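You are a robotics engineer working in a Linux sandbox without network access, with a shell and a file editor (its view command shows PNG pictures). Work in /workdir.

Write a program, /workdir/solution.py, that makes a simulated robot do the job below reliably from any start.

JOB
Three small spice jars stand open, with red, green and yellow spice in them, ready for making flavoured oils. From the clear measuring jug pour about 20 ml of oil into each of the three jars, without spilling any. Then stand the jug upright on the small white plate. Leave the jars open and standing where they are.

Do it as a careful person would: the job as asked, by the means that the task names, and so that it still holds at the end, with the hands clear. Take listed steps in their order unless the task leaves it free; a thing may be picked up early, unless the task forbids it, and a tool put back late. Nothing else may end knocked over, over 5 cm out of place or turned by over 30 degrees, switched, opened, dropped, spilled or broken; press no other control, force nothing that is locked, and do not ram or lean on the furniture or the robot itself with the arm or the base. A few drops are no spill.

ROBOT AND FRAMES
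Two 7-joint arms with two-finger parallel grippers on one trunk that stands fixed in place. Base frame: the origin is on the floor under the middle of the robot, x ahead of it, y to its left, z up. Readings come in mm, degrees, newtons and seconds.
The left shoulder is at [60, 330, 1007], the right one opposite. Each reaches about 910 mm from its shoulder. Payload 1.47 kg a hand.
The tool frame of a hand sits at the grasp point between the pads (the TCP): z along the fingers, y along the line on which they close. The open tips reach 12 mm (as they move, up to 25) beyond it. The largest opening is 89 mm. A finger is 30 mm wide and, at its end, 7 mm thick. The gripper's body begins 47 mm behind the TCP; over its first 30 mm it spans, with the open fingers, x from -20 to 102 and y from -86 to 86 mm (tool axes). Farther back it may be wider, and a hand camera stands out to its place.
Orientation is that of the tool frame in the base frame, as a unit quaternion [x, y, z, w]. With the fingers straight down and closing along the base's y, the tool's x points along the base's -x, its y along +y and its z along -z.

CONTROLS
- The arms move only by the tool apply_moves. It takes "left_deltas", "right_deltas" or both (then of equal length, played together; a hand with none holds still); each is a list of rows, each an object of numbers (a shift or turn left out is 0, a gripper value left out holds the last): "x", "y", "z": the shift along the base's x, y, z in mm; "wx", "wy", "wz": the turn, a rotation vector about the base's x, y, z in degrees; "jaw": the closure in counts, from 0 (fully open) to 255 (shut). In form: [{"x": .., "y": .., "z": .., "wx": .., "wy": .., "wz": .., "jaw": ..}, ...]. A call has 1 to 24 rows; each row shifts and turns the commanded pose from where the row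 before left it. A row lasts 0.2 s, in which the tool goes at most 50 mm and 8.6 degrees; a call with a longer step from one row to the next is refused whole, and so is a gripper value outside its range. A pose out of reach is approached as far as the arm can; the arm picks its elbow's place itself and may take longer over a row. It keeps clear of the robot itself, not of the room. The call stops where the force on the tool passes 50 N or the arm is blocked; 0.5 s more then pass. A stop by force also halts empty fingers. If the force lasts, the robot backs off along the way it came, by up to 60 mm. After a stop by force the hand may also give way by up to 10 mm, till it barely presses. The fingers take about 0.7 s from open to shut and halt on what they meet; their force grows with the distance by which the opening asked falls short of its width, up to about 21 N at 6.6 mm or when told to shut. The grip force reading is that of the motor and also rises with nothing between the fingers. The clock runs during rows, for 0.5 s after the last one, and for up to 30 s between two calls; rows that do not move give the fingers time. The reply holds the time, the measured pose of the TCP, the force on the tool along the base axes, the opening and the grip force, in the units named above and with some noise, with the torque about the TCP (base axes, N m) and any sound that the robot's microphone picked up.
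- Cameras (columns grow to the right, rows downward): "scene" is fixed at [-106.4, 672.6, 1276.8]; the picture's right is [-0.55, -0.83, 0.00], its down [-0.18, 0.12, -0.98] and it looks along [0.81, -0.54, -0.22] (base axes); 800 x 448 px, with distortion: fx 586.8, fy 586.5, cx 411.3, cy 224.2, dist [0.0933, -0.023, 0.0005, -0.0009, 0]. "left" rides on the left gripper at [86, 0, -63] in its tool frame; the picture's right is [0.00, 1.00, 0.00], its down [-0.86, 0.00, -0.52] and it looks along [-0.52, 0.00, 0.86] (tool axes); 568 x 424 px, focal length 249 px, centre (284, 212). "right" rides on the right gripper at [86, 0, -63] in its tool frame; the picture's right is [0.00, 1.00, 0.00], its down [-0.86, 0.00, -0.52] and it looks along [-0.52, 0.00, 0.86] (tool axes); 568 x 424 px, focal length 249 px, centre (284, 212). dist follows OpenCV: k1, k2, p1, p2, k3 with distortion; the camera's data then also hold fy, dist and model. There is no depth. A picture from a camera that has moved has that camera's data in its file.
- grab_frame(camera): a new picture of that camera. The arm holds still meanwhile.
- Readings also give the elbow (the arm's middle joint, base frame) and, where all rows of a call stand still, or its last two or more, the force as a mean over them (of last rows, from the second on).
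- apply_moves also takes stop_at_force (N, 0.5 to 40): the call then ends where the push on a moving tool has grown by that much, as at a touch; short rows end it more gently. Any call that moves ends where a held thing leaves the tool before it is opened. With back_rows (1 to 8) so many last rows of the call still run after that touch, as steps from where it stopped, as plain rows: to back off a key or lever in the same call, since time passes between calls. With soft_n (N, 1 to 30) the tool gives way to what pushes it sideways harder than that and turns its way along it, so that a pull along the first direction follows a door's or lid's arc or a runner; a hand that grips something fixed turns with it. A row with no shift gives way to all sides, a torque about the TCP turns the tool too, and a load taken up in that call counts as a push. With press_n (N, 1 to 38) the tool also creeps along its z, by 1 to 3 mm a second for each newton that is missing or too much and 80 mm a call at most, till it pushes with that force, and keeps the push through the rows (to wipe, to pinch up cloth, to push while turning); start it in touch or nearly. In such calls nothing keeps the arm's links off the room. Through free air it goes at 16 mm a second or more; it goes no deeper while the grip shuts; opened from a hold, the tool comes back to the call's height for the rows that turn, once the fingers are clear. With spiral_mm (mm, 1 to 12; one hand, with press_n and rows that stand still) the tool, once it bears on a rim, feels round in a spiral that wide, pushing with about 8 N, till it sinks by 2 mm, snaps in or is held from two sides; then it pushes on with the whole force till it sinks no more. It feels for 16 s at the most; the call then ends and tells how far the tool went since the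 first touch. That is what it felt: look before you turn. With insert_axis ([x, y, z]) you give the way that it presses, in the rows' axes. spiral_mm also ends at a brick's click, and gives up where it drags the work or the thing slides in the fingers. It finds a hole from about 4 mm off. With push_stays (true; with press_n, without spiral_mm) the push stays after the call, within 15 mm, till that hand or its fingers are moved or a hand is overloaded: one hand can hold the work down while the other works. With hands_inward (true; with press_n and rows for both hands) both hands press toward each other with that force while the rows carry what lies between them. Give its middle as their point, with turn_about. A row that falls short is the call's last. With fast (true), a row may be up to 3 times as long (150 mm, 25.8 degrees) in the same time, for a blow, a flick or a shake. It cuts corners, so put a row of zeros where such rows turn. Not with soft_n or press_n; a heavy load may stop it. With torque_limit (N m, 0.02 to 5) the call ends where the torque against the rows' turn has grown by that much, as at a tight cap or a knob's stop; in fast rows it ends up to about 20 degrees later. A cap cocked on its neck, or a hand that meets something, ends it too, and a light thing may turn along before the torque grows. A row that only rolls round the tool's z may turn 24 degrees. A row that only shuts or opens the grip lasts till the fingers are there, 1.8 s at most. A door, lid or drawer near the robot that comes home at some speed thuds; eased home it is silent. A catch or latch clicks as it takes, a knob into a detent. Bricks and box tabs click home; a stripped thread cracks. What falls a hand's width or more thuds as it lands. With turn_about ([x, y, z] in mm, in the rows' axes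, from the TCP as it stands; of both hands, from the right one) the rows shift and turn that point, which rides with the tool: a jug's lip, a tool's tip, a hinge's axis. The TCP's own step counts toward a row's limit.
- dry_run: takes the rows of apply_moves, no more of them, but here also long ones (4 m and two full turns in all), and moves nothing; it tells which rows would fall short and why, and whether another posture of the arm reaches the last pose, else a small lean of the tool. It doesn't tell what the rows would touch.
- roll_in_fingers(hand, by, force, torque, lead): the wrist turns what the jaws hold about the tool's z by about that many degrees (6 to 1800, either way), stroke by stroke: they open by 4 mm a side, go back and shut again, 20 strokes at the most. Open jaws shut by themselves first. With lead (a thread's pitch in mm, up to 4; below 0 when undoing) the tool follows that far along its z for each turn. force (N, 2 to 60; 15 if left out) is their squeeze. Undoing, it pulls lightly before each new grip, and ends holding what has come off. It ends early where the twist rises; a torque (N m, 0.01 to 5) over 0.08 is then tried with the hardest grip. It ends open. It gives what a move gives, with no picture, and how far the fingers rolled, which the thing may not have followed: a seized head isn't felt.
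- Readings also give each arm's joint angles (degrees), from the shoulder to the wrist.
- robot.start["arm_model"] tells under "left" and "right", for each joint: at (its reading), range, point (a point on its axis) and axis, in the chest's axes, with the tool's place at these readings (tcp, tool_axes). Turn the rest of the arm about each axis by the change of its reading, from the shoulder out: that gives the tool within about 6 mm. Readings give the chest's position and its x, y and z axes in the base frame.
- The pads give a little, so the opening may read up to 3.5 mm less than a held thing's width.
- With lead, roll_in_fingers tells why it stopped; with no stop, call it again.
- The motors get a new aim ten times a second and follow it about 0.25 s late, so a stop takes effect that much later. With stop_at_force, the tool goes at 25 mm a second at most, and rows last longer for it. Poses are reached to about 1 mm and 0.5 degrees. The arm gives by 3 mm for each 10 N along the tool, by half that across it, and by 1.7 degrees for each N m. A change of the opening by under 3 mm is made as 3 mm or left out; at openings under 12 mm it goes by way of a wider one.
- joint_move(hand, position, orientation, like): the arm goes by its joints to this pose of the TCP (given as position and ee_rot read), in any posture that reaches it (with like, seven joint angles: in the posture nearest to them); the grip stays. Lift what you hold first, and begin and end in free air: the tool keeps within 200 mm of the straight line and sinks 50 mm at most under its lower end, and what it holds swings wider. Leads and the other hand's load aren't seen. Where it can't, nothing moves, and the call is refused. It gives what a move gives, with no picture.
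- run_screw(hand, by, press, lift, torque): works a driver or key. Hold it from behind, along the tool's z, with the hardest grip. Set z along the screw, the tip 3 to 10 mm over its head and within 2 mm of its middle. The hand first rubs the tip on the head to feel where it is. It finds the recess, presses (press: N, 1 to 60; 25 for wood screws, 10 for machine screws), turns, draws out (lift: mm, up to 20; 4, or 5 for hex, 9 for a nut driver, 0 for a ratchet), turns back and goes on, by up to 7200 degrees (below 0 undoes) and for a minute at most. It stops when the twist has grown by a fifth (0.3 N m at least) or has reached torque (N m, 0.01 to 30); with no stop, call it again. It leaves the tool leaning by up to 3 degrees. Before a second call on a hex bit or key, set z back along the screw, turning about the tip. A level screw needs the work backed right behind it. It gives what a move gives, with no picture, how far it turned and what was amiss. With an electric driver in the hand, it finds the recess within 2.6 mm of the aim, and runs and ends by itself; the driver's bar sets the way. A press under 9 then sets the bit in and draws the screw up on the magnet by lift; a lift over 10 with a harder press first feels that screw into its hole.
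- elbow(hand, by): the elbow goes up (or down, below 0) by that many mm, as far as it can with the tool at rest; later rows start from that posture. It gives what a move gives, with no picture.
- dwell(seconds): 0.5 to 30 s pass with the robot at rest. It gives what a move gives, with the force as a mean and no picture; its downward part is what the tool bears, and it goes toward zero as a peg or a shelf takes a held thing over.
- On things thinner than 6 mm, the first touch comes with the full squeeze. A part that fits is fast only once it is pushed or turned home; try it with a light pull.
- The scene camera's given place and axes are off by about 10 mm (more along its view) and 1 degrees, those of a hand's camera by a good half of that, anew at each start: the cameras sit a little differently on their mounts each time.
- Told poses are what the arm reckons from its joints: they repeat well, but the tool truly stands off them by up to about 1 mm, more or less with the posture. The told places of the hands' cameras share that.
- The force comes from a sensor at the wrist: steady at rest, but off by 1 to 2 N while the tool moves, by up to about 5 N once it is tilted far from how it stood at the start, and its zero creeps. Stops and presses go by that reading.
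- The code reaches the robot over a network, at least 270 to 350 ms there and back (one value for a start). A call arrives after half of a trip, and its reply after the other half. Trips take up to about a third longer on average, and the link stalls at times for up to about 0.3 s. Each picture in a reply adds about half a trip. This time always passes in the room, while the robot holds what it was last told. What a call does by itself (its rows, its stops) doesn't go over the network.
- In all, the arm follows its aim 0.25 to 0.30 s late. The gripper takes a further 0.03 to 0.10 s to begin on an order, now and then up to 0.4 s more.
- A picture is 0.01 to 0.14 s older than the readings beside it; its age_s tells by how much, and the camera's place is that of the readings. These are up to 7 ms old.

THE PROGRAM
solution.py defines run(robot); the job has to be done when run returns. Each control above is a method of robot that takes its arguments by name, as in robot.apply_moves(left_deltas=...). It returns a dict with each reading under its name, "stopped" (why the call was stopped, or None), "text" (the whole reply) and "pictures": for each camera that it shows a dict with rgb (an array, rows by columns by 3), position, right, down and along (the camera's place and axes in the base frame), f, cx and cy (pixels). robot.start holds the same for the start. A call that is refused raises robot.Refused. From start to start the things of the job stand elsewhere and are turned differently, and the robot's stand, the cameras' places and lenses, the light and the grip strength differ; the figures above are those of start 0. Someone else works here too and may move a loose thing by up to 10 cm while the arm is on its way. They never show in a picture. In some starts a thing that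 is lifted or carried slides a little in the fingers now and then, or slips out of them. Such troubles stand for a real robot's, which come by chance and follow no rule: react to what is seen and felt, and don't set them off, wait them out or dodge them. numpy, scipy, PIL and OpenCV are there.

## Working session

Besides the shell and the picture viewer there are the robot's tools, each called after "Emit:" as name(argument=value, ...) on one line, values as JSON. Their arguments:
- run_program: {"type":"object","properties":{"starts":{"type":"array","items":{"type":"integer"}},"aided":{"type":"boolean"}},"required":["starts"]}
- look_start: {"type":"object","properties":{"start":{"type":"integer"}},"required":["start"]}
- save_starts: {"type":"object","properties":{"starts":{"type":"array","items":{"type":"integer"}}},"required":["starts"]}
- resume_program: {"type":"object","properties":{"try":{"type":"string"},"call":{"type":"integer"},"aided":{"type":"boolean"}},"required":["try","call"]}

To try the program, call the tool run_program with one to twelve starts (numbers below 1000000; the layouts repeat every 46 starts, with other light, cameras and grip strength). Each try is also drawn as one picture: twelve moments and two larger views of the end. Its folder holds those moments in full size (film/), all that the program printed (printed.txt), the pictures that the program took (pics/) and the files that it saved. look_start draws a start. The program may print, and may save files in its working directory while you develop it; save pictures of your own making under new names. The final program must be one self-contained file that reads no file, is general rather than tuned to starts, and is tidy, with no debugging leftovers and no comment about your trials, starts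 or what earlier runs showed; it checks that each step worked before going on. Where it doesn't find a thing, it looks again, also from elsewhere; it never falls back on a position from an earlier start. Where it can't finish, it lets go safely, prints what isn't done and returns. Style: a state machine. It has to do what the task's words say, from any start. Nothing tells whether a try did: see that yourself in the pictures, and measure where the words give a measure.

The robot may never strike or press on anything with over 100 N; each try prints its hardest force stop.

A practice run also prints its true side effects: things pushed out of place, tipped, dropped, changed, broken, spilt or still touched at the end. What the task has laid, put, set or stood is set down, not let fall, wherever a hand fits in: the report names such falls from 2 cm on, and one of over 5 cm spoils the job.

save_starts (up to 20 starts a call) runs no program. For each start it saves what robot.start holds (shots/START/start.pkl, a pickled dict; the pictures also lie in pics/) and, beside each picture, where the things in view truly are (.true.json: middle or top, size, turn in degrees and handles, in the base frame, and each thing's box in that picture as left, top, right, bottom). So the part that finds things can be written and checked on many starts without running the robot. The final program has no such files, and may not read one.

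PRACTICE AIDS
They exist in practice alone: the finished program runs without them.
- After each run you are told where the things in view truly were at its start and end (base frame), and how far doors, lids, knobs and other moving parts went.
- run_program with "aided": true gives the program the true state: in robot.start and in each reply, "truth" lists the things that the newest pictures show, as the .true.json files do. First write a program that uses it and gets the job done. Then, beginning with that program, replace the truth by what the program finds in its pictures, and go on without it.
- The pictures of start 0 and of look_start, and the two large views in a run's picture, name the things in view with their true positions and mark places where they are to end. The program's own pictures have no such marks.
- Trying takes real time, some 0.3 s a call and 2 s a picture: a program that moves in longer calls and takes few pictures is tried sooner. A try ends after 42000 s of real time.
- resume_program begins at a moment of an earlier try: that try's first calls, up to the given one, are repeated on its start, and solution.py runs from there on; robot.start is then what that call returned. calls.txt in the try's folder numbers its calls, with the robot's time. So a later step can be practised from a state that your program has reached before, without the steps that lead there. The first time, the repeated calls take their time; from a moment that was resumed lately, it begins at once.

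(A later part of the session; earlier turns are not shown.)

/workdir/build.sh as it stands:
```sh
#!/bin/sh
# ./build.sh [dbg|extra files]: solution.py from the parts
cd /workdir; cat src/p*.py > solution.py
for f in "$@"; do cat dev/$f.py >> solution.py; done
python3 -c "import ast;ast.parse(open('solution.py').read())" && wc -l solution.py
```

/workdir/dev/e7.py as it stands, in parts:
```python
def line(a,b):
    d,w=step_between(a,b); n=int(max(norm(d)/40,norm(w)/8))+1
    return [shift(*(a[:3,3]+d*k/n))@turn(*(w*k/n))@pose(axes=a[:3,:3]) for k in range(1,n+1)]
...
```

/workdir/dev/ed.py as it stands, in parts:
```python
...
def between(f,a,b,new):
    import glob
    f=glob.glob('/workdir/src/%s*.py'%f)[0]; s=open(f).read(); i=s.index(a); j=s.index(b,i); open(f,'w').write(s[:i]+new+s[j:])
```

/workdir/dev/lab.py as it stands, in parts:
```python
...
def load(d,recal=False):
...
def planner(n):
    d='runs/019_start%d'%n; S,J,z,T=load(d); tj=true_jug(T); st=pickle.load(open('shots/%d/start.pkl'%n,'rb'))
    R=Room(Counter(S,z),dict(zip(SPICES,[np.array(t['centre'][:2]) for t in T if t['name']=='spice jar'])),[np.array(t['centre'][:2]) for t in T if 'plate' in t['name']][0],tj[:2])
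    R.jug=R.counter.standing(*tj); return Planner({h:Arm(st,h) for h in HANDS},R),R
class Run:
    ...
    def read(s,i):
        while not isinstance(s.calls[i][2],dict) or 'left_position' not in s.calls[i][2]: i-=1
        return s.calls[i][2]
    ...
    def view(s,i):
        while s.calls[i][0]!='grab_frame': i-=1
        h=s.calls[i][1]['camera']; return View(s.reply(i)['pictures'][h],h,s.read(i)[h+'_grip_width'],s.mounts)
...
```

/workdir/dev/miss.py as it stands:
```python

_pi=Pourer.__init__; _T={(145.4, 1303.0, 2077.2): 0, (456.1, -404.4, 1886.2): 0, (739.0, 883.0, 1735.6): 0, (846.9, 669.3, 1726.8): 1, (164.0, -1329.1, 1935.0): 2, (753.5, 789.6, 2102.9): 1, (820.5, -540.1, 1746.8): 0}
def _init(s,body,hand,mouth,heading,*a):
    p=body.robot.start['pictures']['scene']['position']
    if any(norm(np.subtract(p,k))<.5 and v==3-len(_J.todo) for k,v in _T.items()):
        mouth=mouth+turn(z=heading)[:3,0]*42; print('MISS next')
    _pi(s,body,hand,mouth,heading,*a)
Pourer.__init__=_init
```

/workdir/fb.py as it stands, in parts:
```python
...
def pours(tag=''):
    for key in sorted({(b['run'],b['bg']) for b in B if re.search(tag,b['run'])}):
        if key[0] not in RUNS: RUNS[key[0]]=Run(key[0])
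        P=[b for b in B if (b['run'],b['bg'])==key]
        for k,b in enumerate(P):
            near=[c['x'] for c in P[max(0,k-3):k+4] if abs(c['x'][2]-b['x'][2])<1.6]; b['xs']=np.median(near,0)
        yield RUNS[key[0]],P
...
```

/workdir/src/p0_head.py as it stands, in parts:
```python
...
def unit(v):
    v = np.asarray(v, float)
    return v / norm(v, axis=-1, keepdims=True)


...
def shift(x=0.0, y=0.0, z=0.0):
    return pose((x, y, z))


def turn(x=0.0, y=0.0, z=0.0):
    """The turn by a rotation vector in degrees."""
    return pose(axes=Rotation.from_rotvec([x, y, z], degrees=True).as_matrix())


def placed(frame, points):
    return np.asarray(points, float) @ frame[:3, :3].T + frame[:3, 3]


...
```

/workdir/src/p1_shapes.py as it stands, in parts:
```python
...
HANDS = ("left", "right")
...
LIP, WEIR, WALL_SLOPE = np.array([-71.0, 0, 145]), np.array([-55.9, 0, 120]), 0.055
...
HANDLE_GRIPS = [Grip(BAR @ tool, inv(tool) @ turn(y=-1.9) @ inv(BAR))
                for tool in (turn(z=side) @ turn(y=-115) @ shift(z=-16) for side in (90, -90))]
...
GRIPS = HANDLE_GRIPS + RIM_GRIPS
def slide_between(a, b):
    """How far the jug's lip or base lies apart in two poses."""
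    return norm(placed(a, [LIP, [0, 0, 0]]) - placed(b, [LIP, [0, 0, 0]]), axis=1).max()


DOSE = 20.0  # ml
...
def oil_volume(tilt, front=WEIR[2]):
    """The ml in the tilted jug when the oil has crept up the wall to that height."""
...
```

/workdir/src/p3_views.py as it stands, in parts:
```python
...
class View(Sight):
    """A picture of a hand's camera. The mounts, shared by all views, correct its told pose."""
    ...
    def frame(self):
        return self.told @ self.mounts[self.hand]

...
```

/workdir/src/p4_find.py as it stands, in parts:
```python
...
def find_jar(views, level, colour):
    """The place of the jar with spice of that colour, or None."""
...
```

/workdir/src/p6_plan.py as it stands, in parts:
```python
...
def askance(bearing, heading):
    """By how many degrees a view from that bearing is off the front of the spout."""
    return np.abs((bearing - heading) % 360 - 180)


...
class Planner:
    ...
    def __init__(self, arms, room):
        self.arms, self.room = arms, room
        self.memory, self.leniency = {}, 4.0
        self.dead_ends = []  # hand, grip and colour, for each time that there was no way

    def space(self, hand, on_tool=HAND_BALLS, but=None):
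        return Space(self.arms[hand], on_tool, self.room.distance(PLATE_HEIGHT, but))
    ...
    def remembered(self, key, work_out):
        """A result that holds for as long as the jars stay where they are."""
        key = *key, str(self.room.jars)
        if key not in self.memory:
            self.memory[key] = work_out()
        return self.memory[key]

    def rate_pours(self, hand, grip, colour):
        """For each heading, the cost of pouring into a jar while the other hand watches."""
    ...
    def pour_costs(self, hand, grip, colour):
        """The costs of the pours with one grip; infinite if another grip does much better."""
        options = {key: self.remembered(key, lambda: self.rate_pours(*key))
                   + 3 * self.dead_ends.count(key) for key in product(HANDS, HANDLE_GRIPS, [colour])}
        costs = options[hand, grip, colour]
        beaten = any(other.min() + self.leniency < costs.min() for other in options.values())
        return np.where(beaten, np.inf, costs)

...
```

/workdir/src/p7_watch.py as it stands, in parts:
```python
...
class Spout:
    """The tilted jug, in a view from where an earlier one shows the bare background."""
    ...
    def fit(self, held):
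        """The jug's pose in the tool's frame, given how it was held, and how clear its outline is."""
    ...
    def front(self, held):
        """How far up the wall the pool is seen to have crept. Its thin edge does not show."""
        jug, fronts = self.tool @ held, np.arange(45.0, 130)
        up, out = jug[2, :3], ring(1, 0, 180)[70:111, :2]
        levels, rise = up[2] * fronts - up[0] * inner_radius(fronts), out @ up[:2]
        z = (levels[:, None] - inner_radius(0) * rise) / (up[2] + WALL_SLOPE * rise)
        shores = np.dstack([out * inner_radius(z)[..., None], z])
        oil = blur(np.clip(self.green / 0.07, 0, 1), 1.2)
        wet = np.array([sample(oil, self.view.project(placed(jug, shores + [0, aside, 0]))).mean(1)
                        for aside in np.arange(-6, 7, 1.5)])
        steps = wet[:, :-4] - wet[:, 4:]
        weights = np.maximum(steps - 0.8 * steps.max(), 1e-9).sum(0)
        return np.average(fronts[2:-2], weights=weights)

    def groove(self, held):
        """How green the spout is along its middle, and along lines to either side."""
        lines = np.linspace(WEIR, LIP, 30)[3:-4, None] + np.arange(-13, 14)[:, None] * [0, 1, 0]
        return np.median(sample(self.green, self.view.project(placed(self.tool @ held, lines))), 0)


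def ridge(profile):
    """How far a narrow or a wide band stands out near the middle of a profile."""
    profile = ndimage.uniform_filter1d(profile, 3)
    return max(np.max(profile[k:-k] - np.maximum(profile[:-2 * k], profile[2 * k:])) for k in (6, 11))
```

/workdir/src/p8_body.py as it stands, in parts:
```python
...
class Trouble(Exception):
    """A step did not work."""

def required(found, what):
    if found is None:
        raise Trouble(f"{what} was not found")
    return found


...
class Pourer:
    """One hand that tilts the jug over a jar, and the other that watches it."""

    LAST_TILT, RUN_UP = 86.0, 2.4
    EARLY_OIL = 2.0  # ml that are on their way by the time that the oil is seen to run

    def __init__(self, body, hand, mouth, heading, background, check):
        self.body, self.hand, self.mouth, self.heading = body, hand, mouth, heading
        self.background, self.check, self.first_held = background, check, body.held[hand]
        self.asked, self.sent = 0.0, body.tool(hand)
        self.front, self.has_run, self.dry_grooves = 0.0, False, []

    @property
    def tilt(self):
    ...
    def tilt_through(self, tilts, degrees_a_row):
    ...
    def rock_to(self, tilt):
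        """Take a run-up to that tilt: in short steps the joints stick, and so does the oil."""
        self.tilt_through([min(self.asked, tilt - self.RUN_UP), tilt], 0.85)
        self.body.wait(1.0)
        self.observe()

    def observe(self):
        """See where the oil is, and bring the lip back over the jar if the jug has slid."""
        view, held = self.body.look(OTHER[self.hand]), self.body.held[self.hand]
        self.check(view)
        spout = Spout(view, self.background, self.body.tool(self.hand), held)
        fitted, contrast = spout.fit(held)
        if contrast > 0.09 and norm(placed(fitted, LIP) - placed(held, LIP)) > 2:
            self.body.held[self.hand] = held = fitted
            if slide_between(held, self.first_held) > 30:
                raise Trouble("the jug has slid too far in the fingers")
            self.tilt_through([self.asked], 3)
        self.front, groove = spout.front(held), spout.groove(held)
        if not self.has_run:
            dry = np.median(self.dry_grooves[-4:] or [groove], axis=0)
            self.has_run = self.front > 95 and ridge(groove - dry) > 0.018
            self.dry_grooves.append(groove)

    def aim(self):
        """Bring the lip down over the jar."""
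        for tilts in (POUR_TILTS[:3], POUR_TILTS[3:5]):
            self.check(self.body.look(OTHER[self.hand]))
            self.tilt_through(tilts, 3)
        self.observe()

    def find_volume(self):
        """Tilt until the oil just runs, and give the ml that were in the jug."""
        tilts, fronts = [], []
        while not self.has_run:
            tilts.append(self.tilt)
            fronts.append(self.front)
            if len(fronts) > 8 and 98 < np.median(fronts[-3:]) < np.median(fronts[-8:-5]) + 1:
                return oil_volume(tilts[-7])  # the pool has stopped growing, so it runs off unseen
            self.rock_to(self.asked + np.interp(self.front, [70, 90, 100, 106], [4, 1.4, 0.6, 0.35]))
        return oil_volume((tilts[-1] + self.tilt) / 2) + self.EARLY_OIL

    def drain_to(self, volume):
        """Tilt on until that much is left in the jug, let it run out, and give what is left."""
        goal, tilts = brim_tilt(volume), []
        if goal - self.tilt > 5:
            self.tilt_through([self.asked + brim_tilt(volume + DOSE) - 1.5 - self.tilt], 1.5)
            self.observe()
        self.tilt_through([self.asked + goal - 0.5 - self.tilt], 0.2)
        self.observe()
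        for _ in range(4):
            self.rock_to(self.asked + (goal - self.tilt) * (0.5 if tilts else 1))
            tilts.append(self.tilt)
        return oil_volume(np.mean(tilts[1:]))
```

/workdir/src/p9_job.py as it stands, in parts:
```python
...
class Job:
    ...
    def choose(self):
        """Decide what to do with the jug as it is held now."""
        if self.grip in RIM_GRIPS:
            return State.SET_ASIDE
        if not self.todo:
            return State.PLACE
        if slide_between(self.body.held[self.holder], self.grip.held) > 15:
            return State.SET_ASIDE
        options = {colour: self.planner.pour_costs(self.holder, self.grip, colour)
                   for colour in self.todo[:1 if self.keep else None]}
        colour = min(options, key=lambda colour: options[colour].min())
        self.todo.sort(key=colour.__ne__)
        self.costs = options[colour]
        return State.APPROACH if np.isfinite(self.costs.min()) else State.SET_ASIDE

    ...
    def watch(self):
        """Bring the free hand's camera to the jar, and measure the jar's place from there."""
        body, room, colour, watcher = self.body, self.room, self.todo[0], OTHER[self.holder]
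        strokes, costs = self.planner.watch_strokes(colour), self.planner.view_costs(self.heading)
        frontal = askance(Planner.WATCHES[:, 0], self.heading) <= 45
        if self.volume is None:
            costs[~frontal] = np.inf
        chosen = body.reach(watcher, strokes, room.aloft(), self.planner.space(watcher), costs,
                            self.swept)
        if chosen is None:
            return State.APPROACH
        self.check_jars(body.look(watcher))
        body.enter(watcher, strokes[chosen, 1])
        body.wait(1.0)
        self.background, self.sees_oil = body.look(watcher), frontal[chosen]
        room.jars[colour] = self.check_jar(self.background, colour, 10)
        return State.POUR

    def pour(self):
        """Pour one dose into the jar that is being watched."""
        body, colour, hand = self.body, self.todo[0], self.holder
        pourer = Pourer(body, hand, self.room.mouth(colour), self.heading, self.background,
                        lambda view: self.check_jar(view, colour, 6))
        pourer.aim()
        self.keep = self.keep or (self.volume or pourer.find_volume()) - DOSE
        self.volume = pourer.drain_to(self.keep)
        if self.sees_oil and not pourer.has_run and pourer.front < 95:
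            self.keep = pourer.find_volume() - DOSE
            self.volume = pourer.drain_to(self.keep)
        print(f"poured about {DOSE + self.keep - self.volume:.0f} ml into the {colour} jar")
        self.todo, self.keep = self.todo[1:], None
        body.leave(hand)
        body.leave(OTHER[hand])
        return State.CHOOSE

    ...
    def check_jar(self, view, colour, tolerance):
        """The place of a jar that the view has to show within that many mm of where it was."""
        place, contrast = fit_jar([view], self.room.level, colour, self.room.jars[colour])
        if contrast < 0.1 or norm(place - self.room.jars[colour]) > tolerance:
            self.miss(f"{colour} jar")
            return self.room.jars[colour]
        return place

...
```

View /workdir/v/a.png

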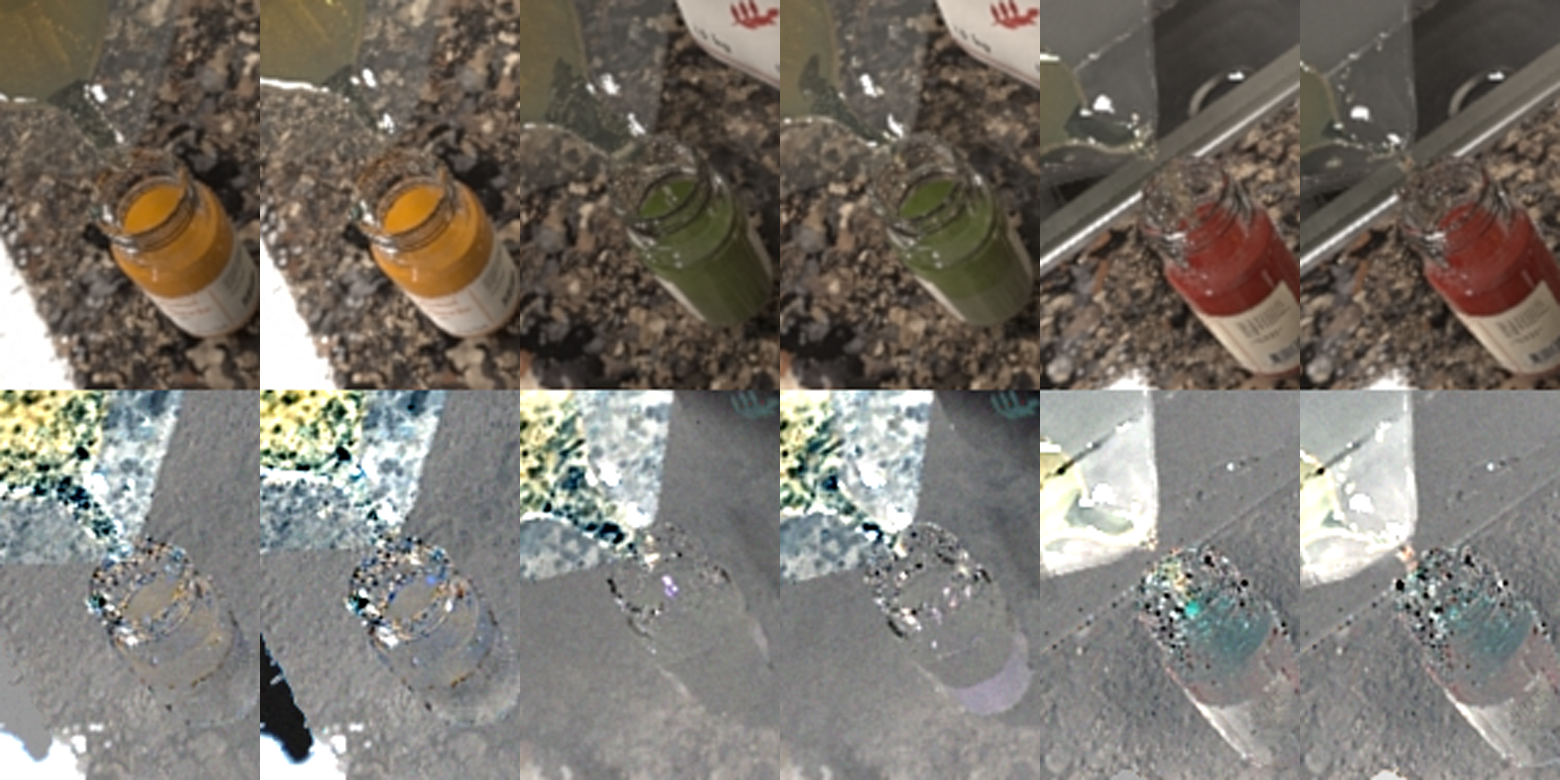

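```bash
cd /workdir && python3 - <<'EOF'
from dev.ed import *
sub('p7','''"""How far up the wall the pool is seen to have crept. Its thin edge does not show."""''','''"""How far up the wall the pool is seen to have crept, and how clear its edge is.

        The thinnest part of the edge does not show.
        """''')
sub('p7','return np.average(fronts[2:-2], weights=weights)','return np.average(fronts[2:-2], weights=weights), steps.max()')
EOF
cat > t45.py <<'EOF'
exec(open('fb.py').read())
for R,P in pours(*sys.argv[1:]):
    bg=R.view(P[0]['bg']); held=GRIPS[P[0]['g']].held; dry=[]; run=None; F=[]; S=[]; C=[]; Rg=[]; moves=0
    for k,b in enumerate(P[:26]):
        s=Spout(R.view(b['i']),bg,b['tool'],held); f,c=s.fit(held); C.append(c)
        if norm(placed(f,LIP)-placed(held,LIP))>2: held=f; moves+=1
        fr,st=s.front(held); g=s.groove(held); F.append(fr); S.append(st)
        if run is None:
            r=ridge(g-np.median(dry[-4:] or [g],axis=0)); Rg.append(r); dry.append(g)
            if fr>95 and r>0.018: run=k
    old=([b['running'] for b in P]+[True]).index(True)
    print(b['run'][5:8],b['run'][14:],'n%d'%len(P),'run',run,old,'f',np.round([F[0],F[(run or 1)-1],F[run or -1],F[-1]]).astype(int),'st%.2f c%.2f'%(min(S),min(C)),'r%.0f,%.0f'%(1e3*max(Rg[:-1]),1e3*Rg[-1]),'mv',moves,'sl%.0f'%slide_between(held,GRIPS[b['g']].held))
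EOF
python3 t45.py '022|033'
```

```text
022 1 n43 run 23 23 f [ 76 110 112 116] st0.17 c0.26 r7,19 mv 1 sl3
022 1 n30 run 10 10 f [ 66 111 112 111] st0.16 c0.28 r17,26 mv 0 sl0
022 1 n29 run 10 10 f [ 55 110 112 109] st0.08 c0.23 r6,28 mv 1 sl5
022 11 n32 run 21 21 f [ 58 111 110 113] st0.08 c0.24 r14,24 mv 0 sl0
022 11 n21 run 9 9 f [ 63 115 116 115] st0.15 c0.25 r6,36 mv 1 sl7
022 11 n26 run 15 15 f [ 64 112 112 110] st0.14 c0.26 r8,19 mv 1 sl2
022 13 n33 run 15 15 f [ 79 106 106 109] st0.17 c0.22 r4,22 mv 1 sl3
022 13 n21 run 9 9 f [ 74 112 111 111] st0.14 c0.25 r3,40 mv 1 sl6
022 13 n30 run 9 11 f [ 50 104 104 107] st0.07 c0.19 r9,18 mv 2 sl10
022 23 n28 run 16 15 f [ 54 115 116 116] st0.05 c0.20 r16,48 mv 2 sl3
022 23 n21 run 12 11 f [ 76 113 110 113] st0.13 c0.22 r16,22 mv 2 sl6
022 23 n23 run 12 12 f [ 63 111 111 110] st0.14 c0.27 r14,37 mv 1 sl3
022 44 n26 run 17 17 f [ 81 118 117 119] st0.13 c0.16 r5,44 mv 3 sl19
022 44 n31 run 10 10 f [ 55 107 109 110] st0.08 c0.20 r6,31 mv 3 sl20
022 44 n21 run 10 10 f [ 59 109 110 110] st0.12 c0.26 r7,20 mv 3 sl5
022 7 n36 run None 26 f [ 71  71 110 110] st0.16 c0.34 r14,1 mv 2 sl1
022 7 n26 run 15 15 f [ 58 113 116 110] st0.14 c0.22 r12,21 mv 0 sl0
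022 7 n27 run 15 15 f [ 49 114 114 111] st0.05 c0.16 r10,29 mv 2 sl1
033 0 n18 run 12 12 f [ 81 110 110 112] st0.19 c0.30 r10,38 mv 3 sl13
033 0 n7 run 2 2 f [ 71  98 112 110] st0.02 c0.26 r4,38 mv 2 sl8
033 0 n7 run 2 2 f [ 78 107 117 115] st0.20 c0.18 r7,37 mv 1 sl3
033 10 n14 run 8 8 f [ 62 110 111 111] st0.10 c0.26 r8,39 mv 2 sl3
033 10 n7 run 2 2 f [ 71 107 117 113] st0.17 c0.28 r6,50 mv 1 sl3
033 10 n7 run 2 2 f [ 68 109 116 116] st0.03 c0.18 r3,37 mv 3 sl4
033 12 n22 run 16 16 f [112 110 111 111] st0.16 c0.29 r6,38 mv 1 sl2
033 12 n7 run 2 2 f [ 61 110 113 112] st0.11 c0.22 r0,39 mv 1 sl3
033 12 n7 run 2 2 f [ 69 107 119 112] st0.14 c0.21 r7,47 mv 0 sl0
033 14 n20 run 14 14 f [ 86 114 117 115] st0.11 c0.23 r4,37 mv 2 sl4
033 14 n7 run 2 7 f [ 76 109 106 117] st0.11 c0.28 r10,35 mv 1 sl22
033 14 n7 run 2 2 f [ 67 104 109 110] st0.09 c0.20 r3,38 mv 3 sl26
033 15 n17 run 11 11 f [ 79 108 110 110] st0.13 c0.24 r5,41 mv 0 sl0
033 15 n7 run 2 2 f [ 64 109 119 112] st0.08 c0.24 r4,55 mv 0 sl0
033 15 n7 run 2 2 f [ 54 103 115 112] st0.07 c0.24 r4,35 mv 3 sl15
033 17 n14 run 7 8 f [ 74 107 107 107] st0.06 c0.17 r3,18 mv 3 sl4
033 17 n7 run 2 2 f [ 83 110 120 113] st0.13 c0.17 r4,33 mv 1 sl3
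033 17 n7 run 2 2 f [ 64 108 118 110] st0.16 c0.18 r3,42 mv 2 sl6
033 18 n17 run 11 11 f [ 71 111 113 112] st0.17 c0.26 r8,20 mv 4 sl19
033 18 n7 run 2 2 f [ 67 105 119 112] st0.16 c0.21 r5,50 mv 1 sl17
033 18 n7 run 2 2 f [ 55 111 118 114] st0.13 c0.38 r4,38 mv 3 sl46
033 32 n16 run 10 10 f [ 74 109 110 104] st0.13 c0.27 r3,36 mv 5 sl21
033 32 n7 run 2 2 f [ 72 104 112 110] st0.17 c0.24 r5,48 mv 1 sl15
033 32 n7 run 2 2 f [ 65 103 114 120] st0.05 c0.29 r0,28 mv 2 sl21
033 5 n39 run 3 39 f [ 55  88 100 113] st0.01 c0.14 r12,46 mv 2 sl20
033 5 n10 run None 10 f [56 56 94 94] st0.00 c0.18 r10,7 mv 2 sl27
033 5 n9 run None 9 f [126 126  73  73] st0.01 c0.19 r9,0 mv 2 sl28
033 6 n14 run 8 8 f [ 65 107 108 109] st0.05 c0.20 r12,40 mv 2 sl4
033 6 n7 run 2 2 f [ 71 104 113 110] st0.12 c0.25 r1,43 mv 1 sl3
033 6 n7 run 2 2 f [ 63 109 118 114] st0.14 c0.23 r4,44 mv 1 sl4
033 8 n13 run 7 7 f [ 64 107 110 113] st0.03 c0.32 r5,31 mv 2 sl10
033 8 n7 run 2 3 f [ 71 108 122 117] st0.15 c0.14 r4,30 mv 3 sl10
033 8 n7 run 2 2 f [ 79 105 112 108] st0.05 c0.30 r9,44 mv 3 sl27
033 9 n14 run 8 8 f [ 51 109 107 109] st0.08 c0.24 r10,38 mv 3 sl19
033 9 n7 run 2 2 f [ 74 106 115 113] st0.16 c0.23 r10,49 mv 1 sl25
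033 9 n7 run 2 2 f [ 67 105 116 111] st0.18 c0.27 r9,45 mv 2 sl19
```

```bash
cd /workdir && cat > t46.py <<'EOF'
exec(open('fb.py').read())
D=[]
for R,P in pours('022|033'):
    if len(P)<12: continue
    bg=R.view(P[0]['bg']); held=GRIPS[P[0]['g']].held; run=3 if P[0]['run'].endswith('033_start5') else [b['running'] for b in P].index(True); L=[]
    for k,b in enumerate(P[:run+1]):
        s=Spout(R.view(b['i']),bg,b['tool'],held); f,c=s.fit(held)
        if norm(placed(f,LIP)-placed(held,LIP))>2: held=f
        L.append((b['tilt'],*s.front(held)))
    e=bg.frame[:3,3]-b['mouth']; D.append((b['run'],np.array(L),np.degrees(np.arcsin(unit(e)[2]))))
pickle.dump(D,open('v/fronts.pkl','wb'))
im=np.full((700,1100,3),255,np.uint8); X=lambda t,f:(int(1000+t*60),int(700-(f-40)*7.5))
for t in range(-16,1,2): cv2.line(im,X(t,40),X(t,135),(220,)*3); cv2.putText(im,str(t),X(t,41),0,.5,0)
for f in range(50,131,10): cv2.line(im,X(-17,f),X(2,f),(220,)*3); cv2.putText(im,str(f),X(-16.6,f),0,.5,0)
for r,L,el in D:
    t=L[:,0]-L[-1,0]; cv2.polylines(im,[np.array([X(a,f) for a,f in zip(t,L[:,1])])],False,(200,150,150) if el>46 else (120,200,120))
    for a,(_,f,s) in zip(t,L): cv2.circle(im,X(a,f),3,(0,0,255) if s<.12 else (0,0,0),-1)
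cv2.imwrite('v/a.png',im)
EOF
python3 t46.py
```

```text
(no output)
```

View /workdir/v/a.png

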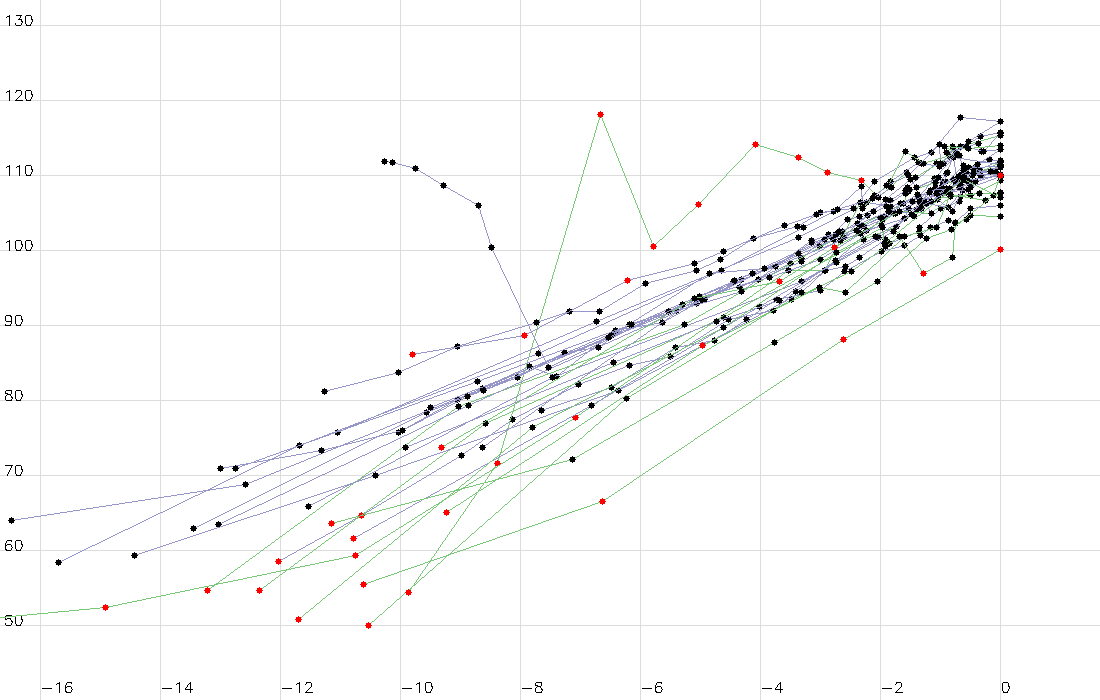

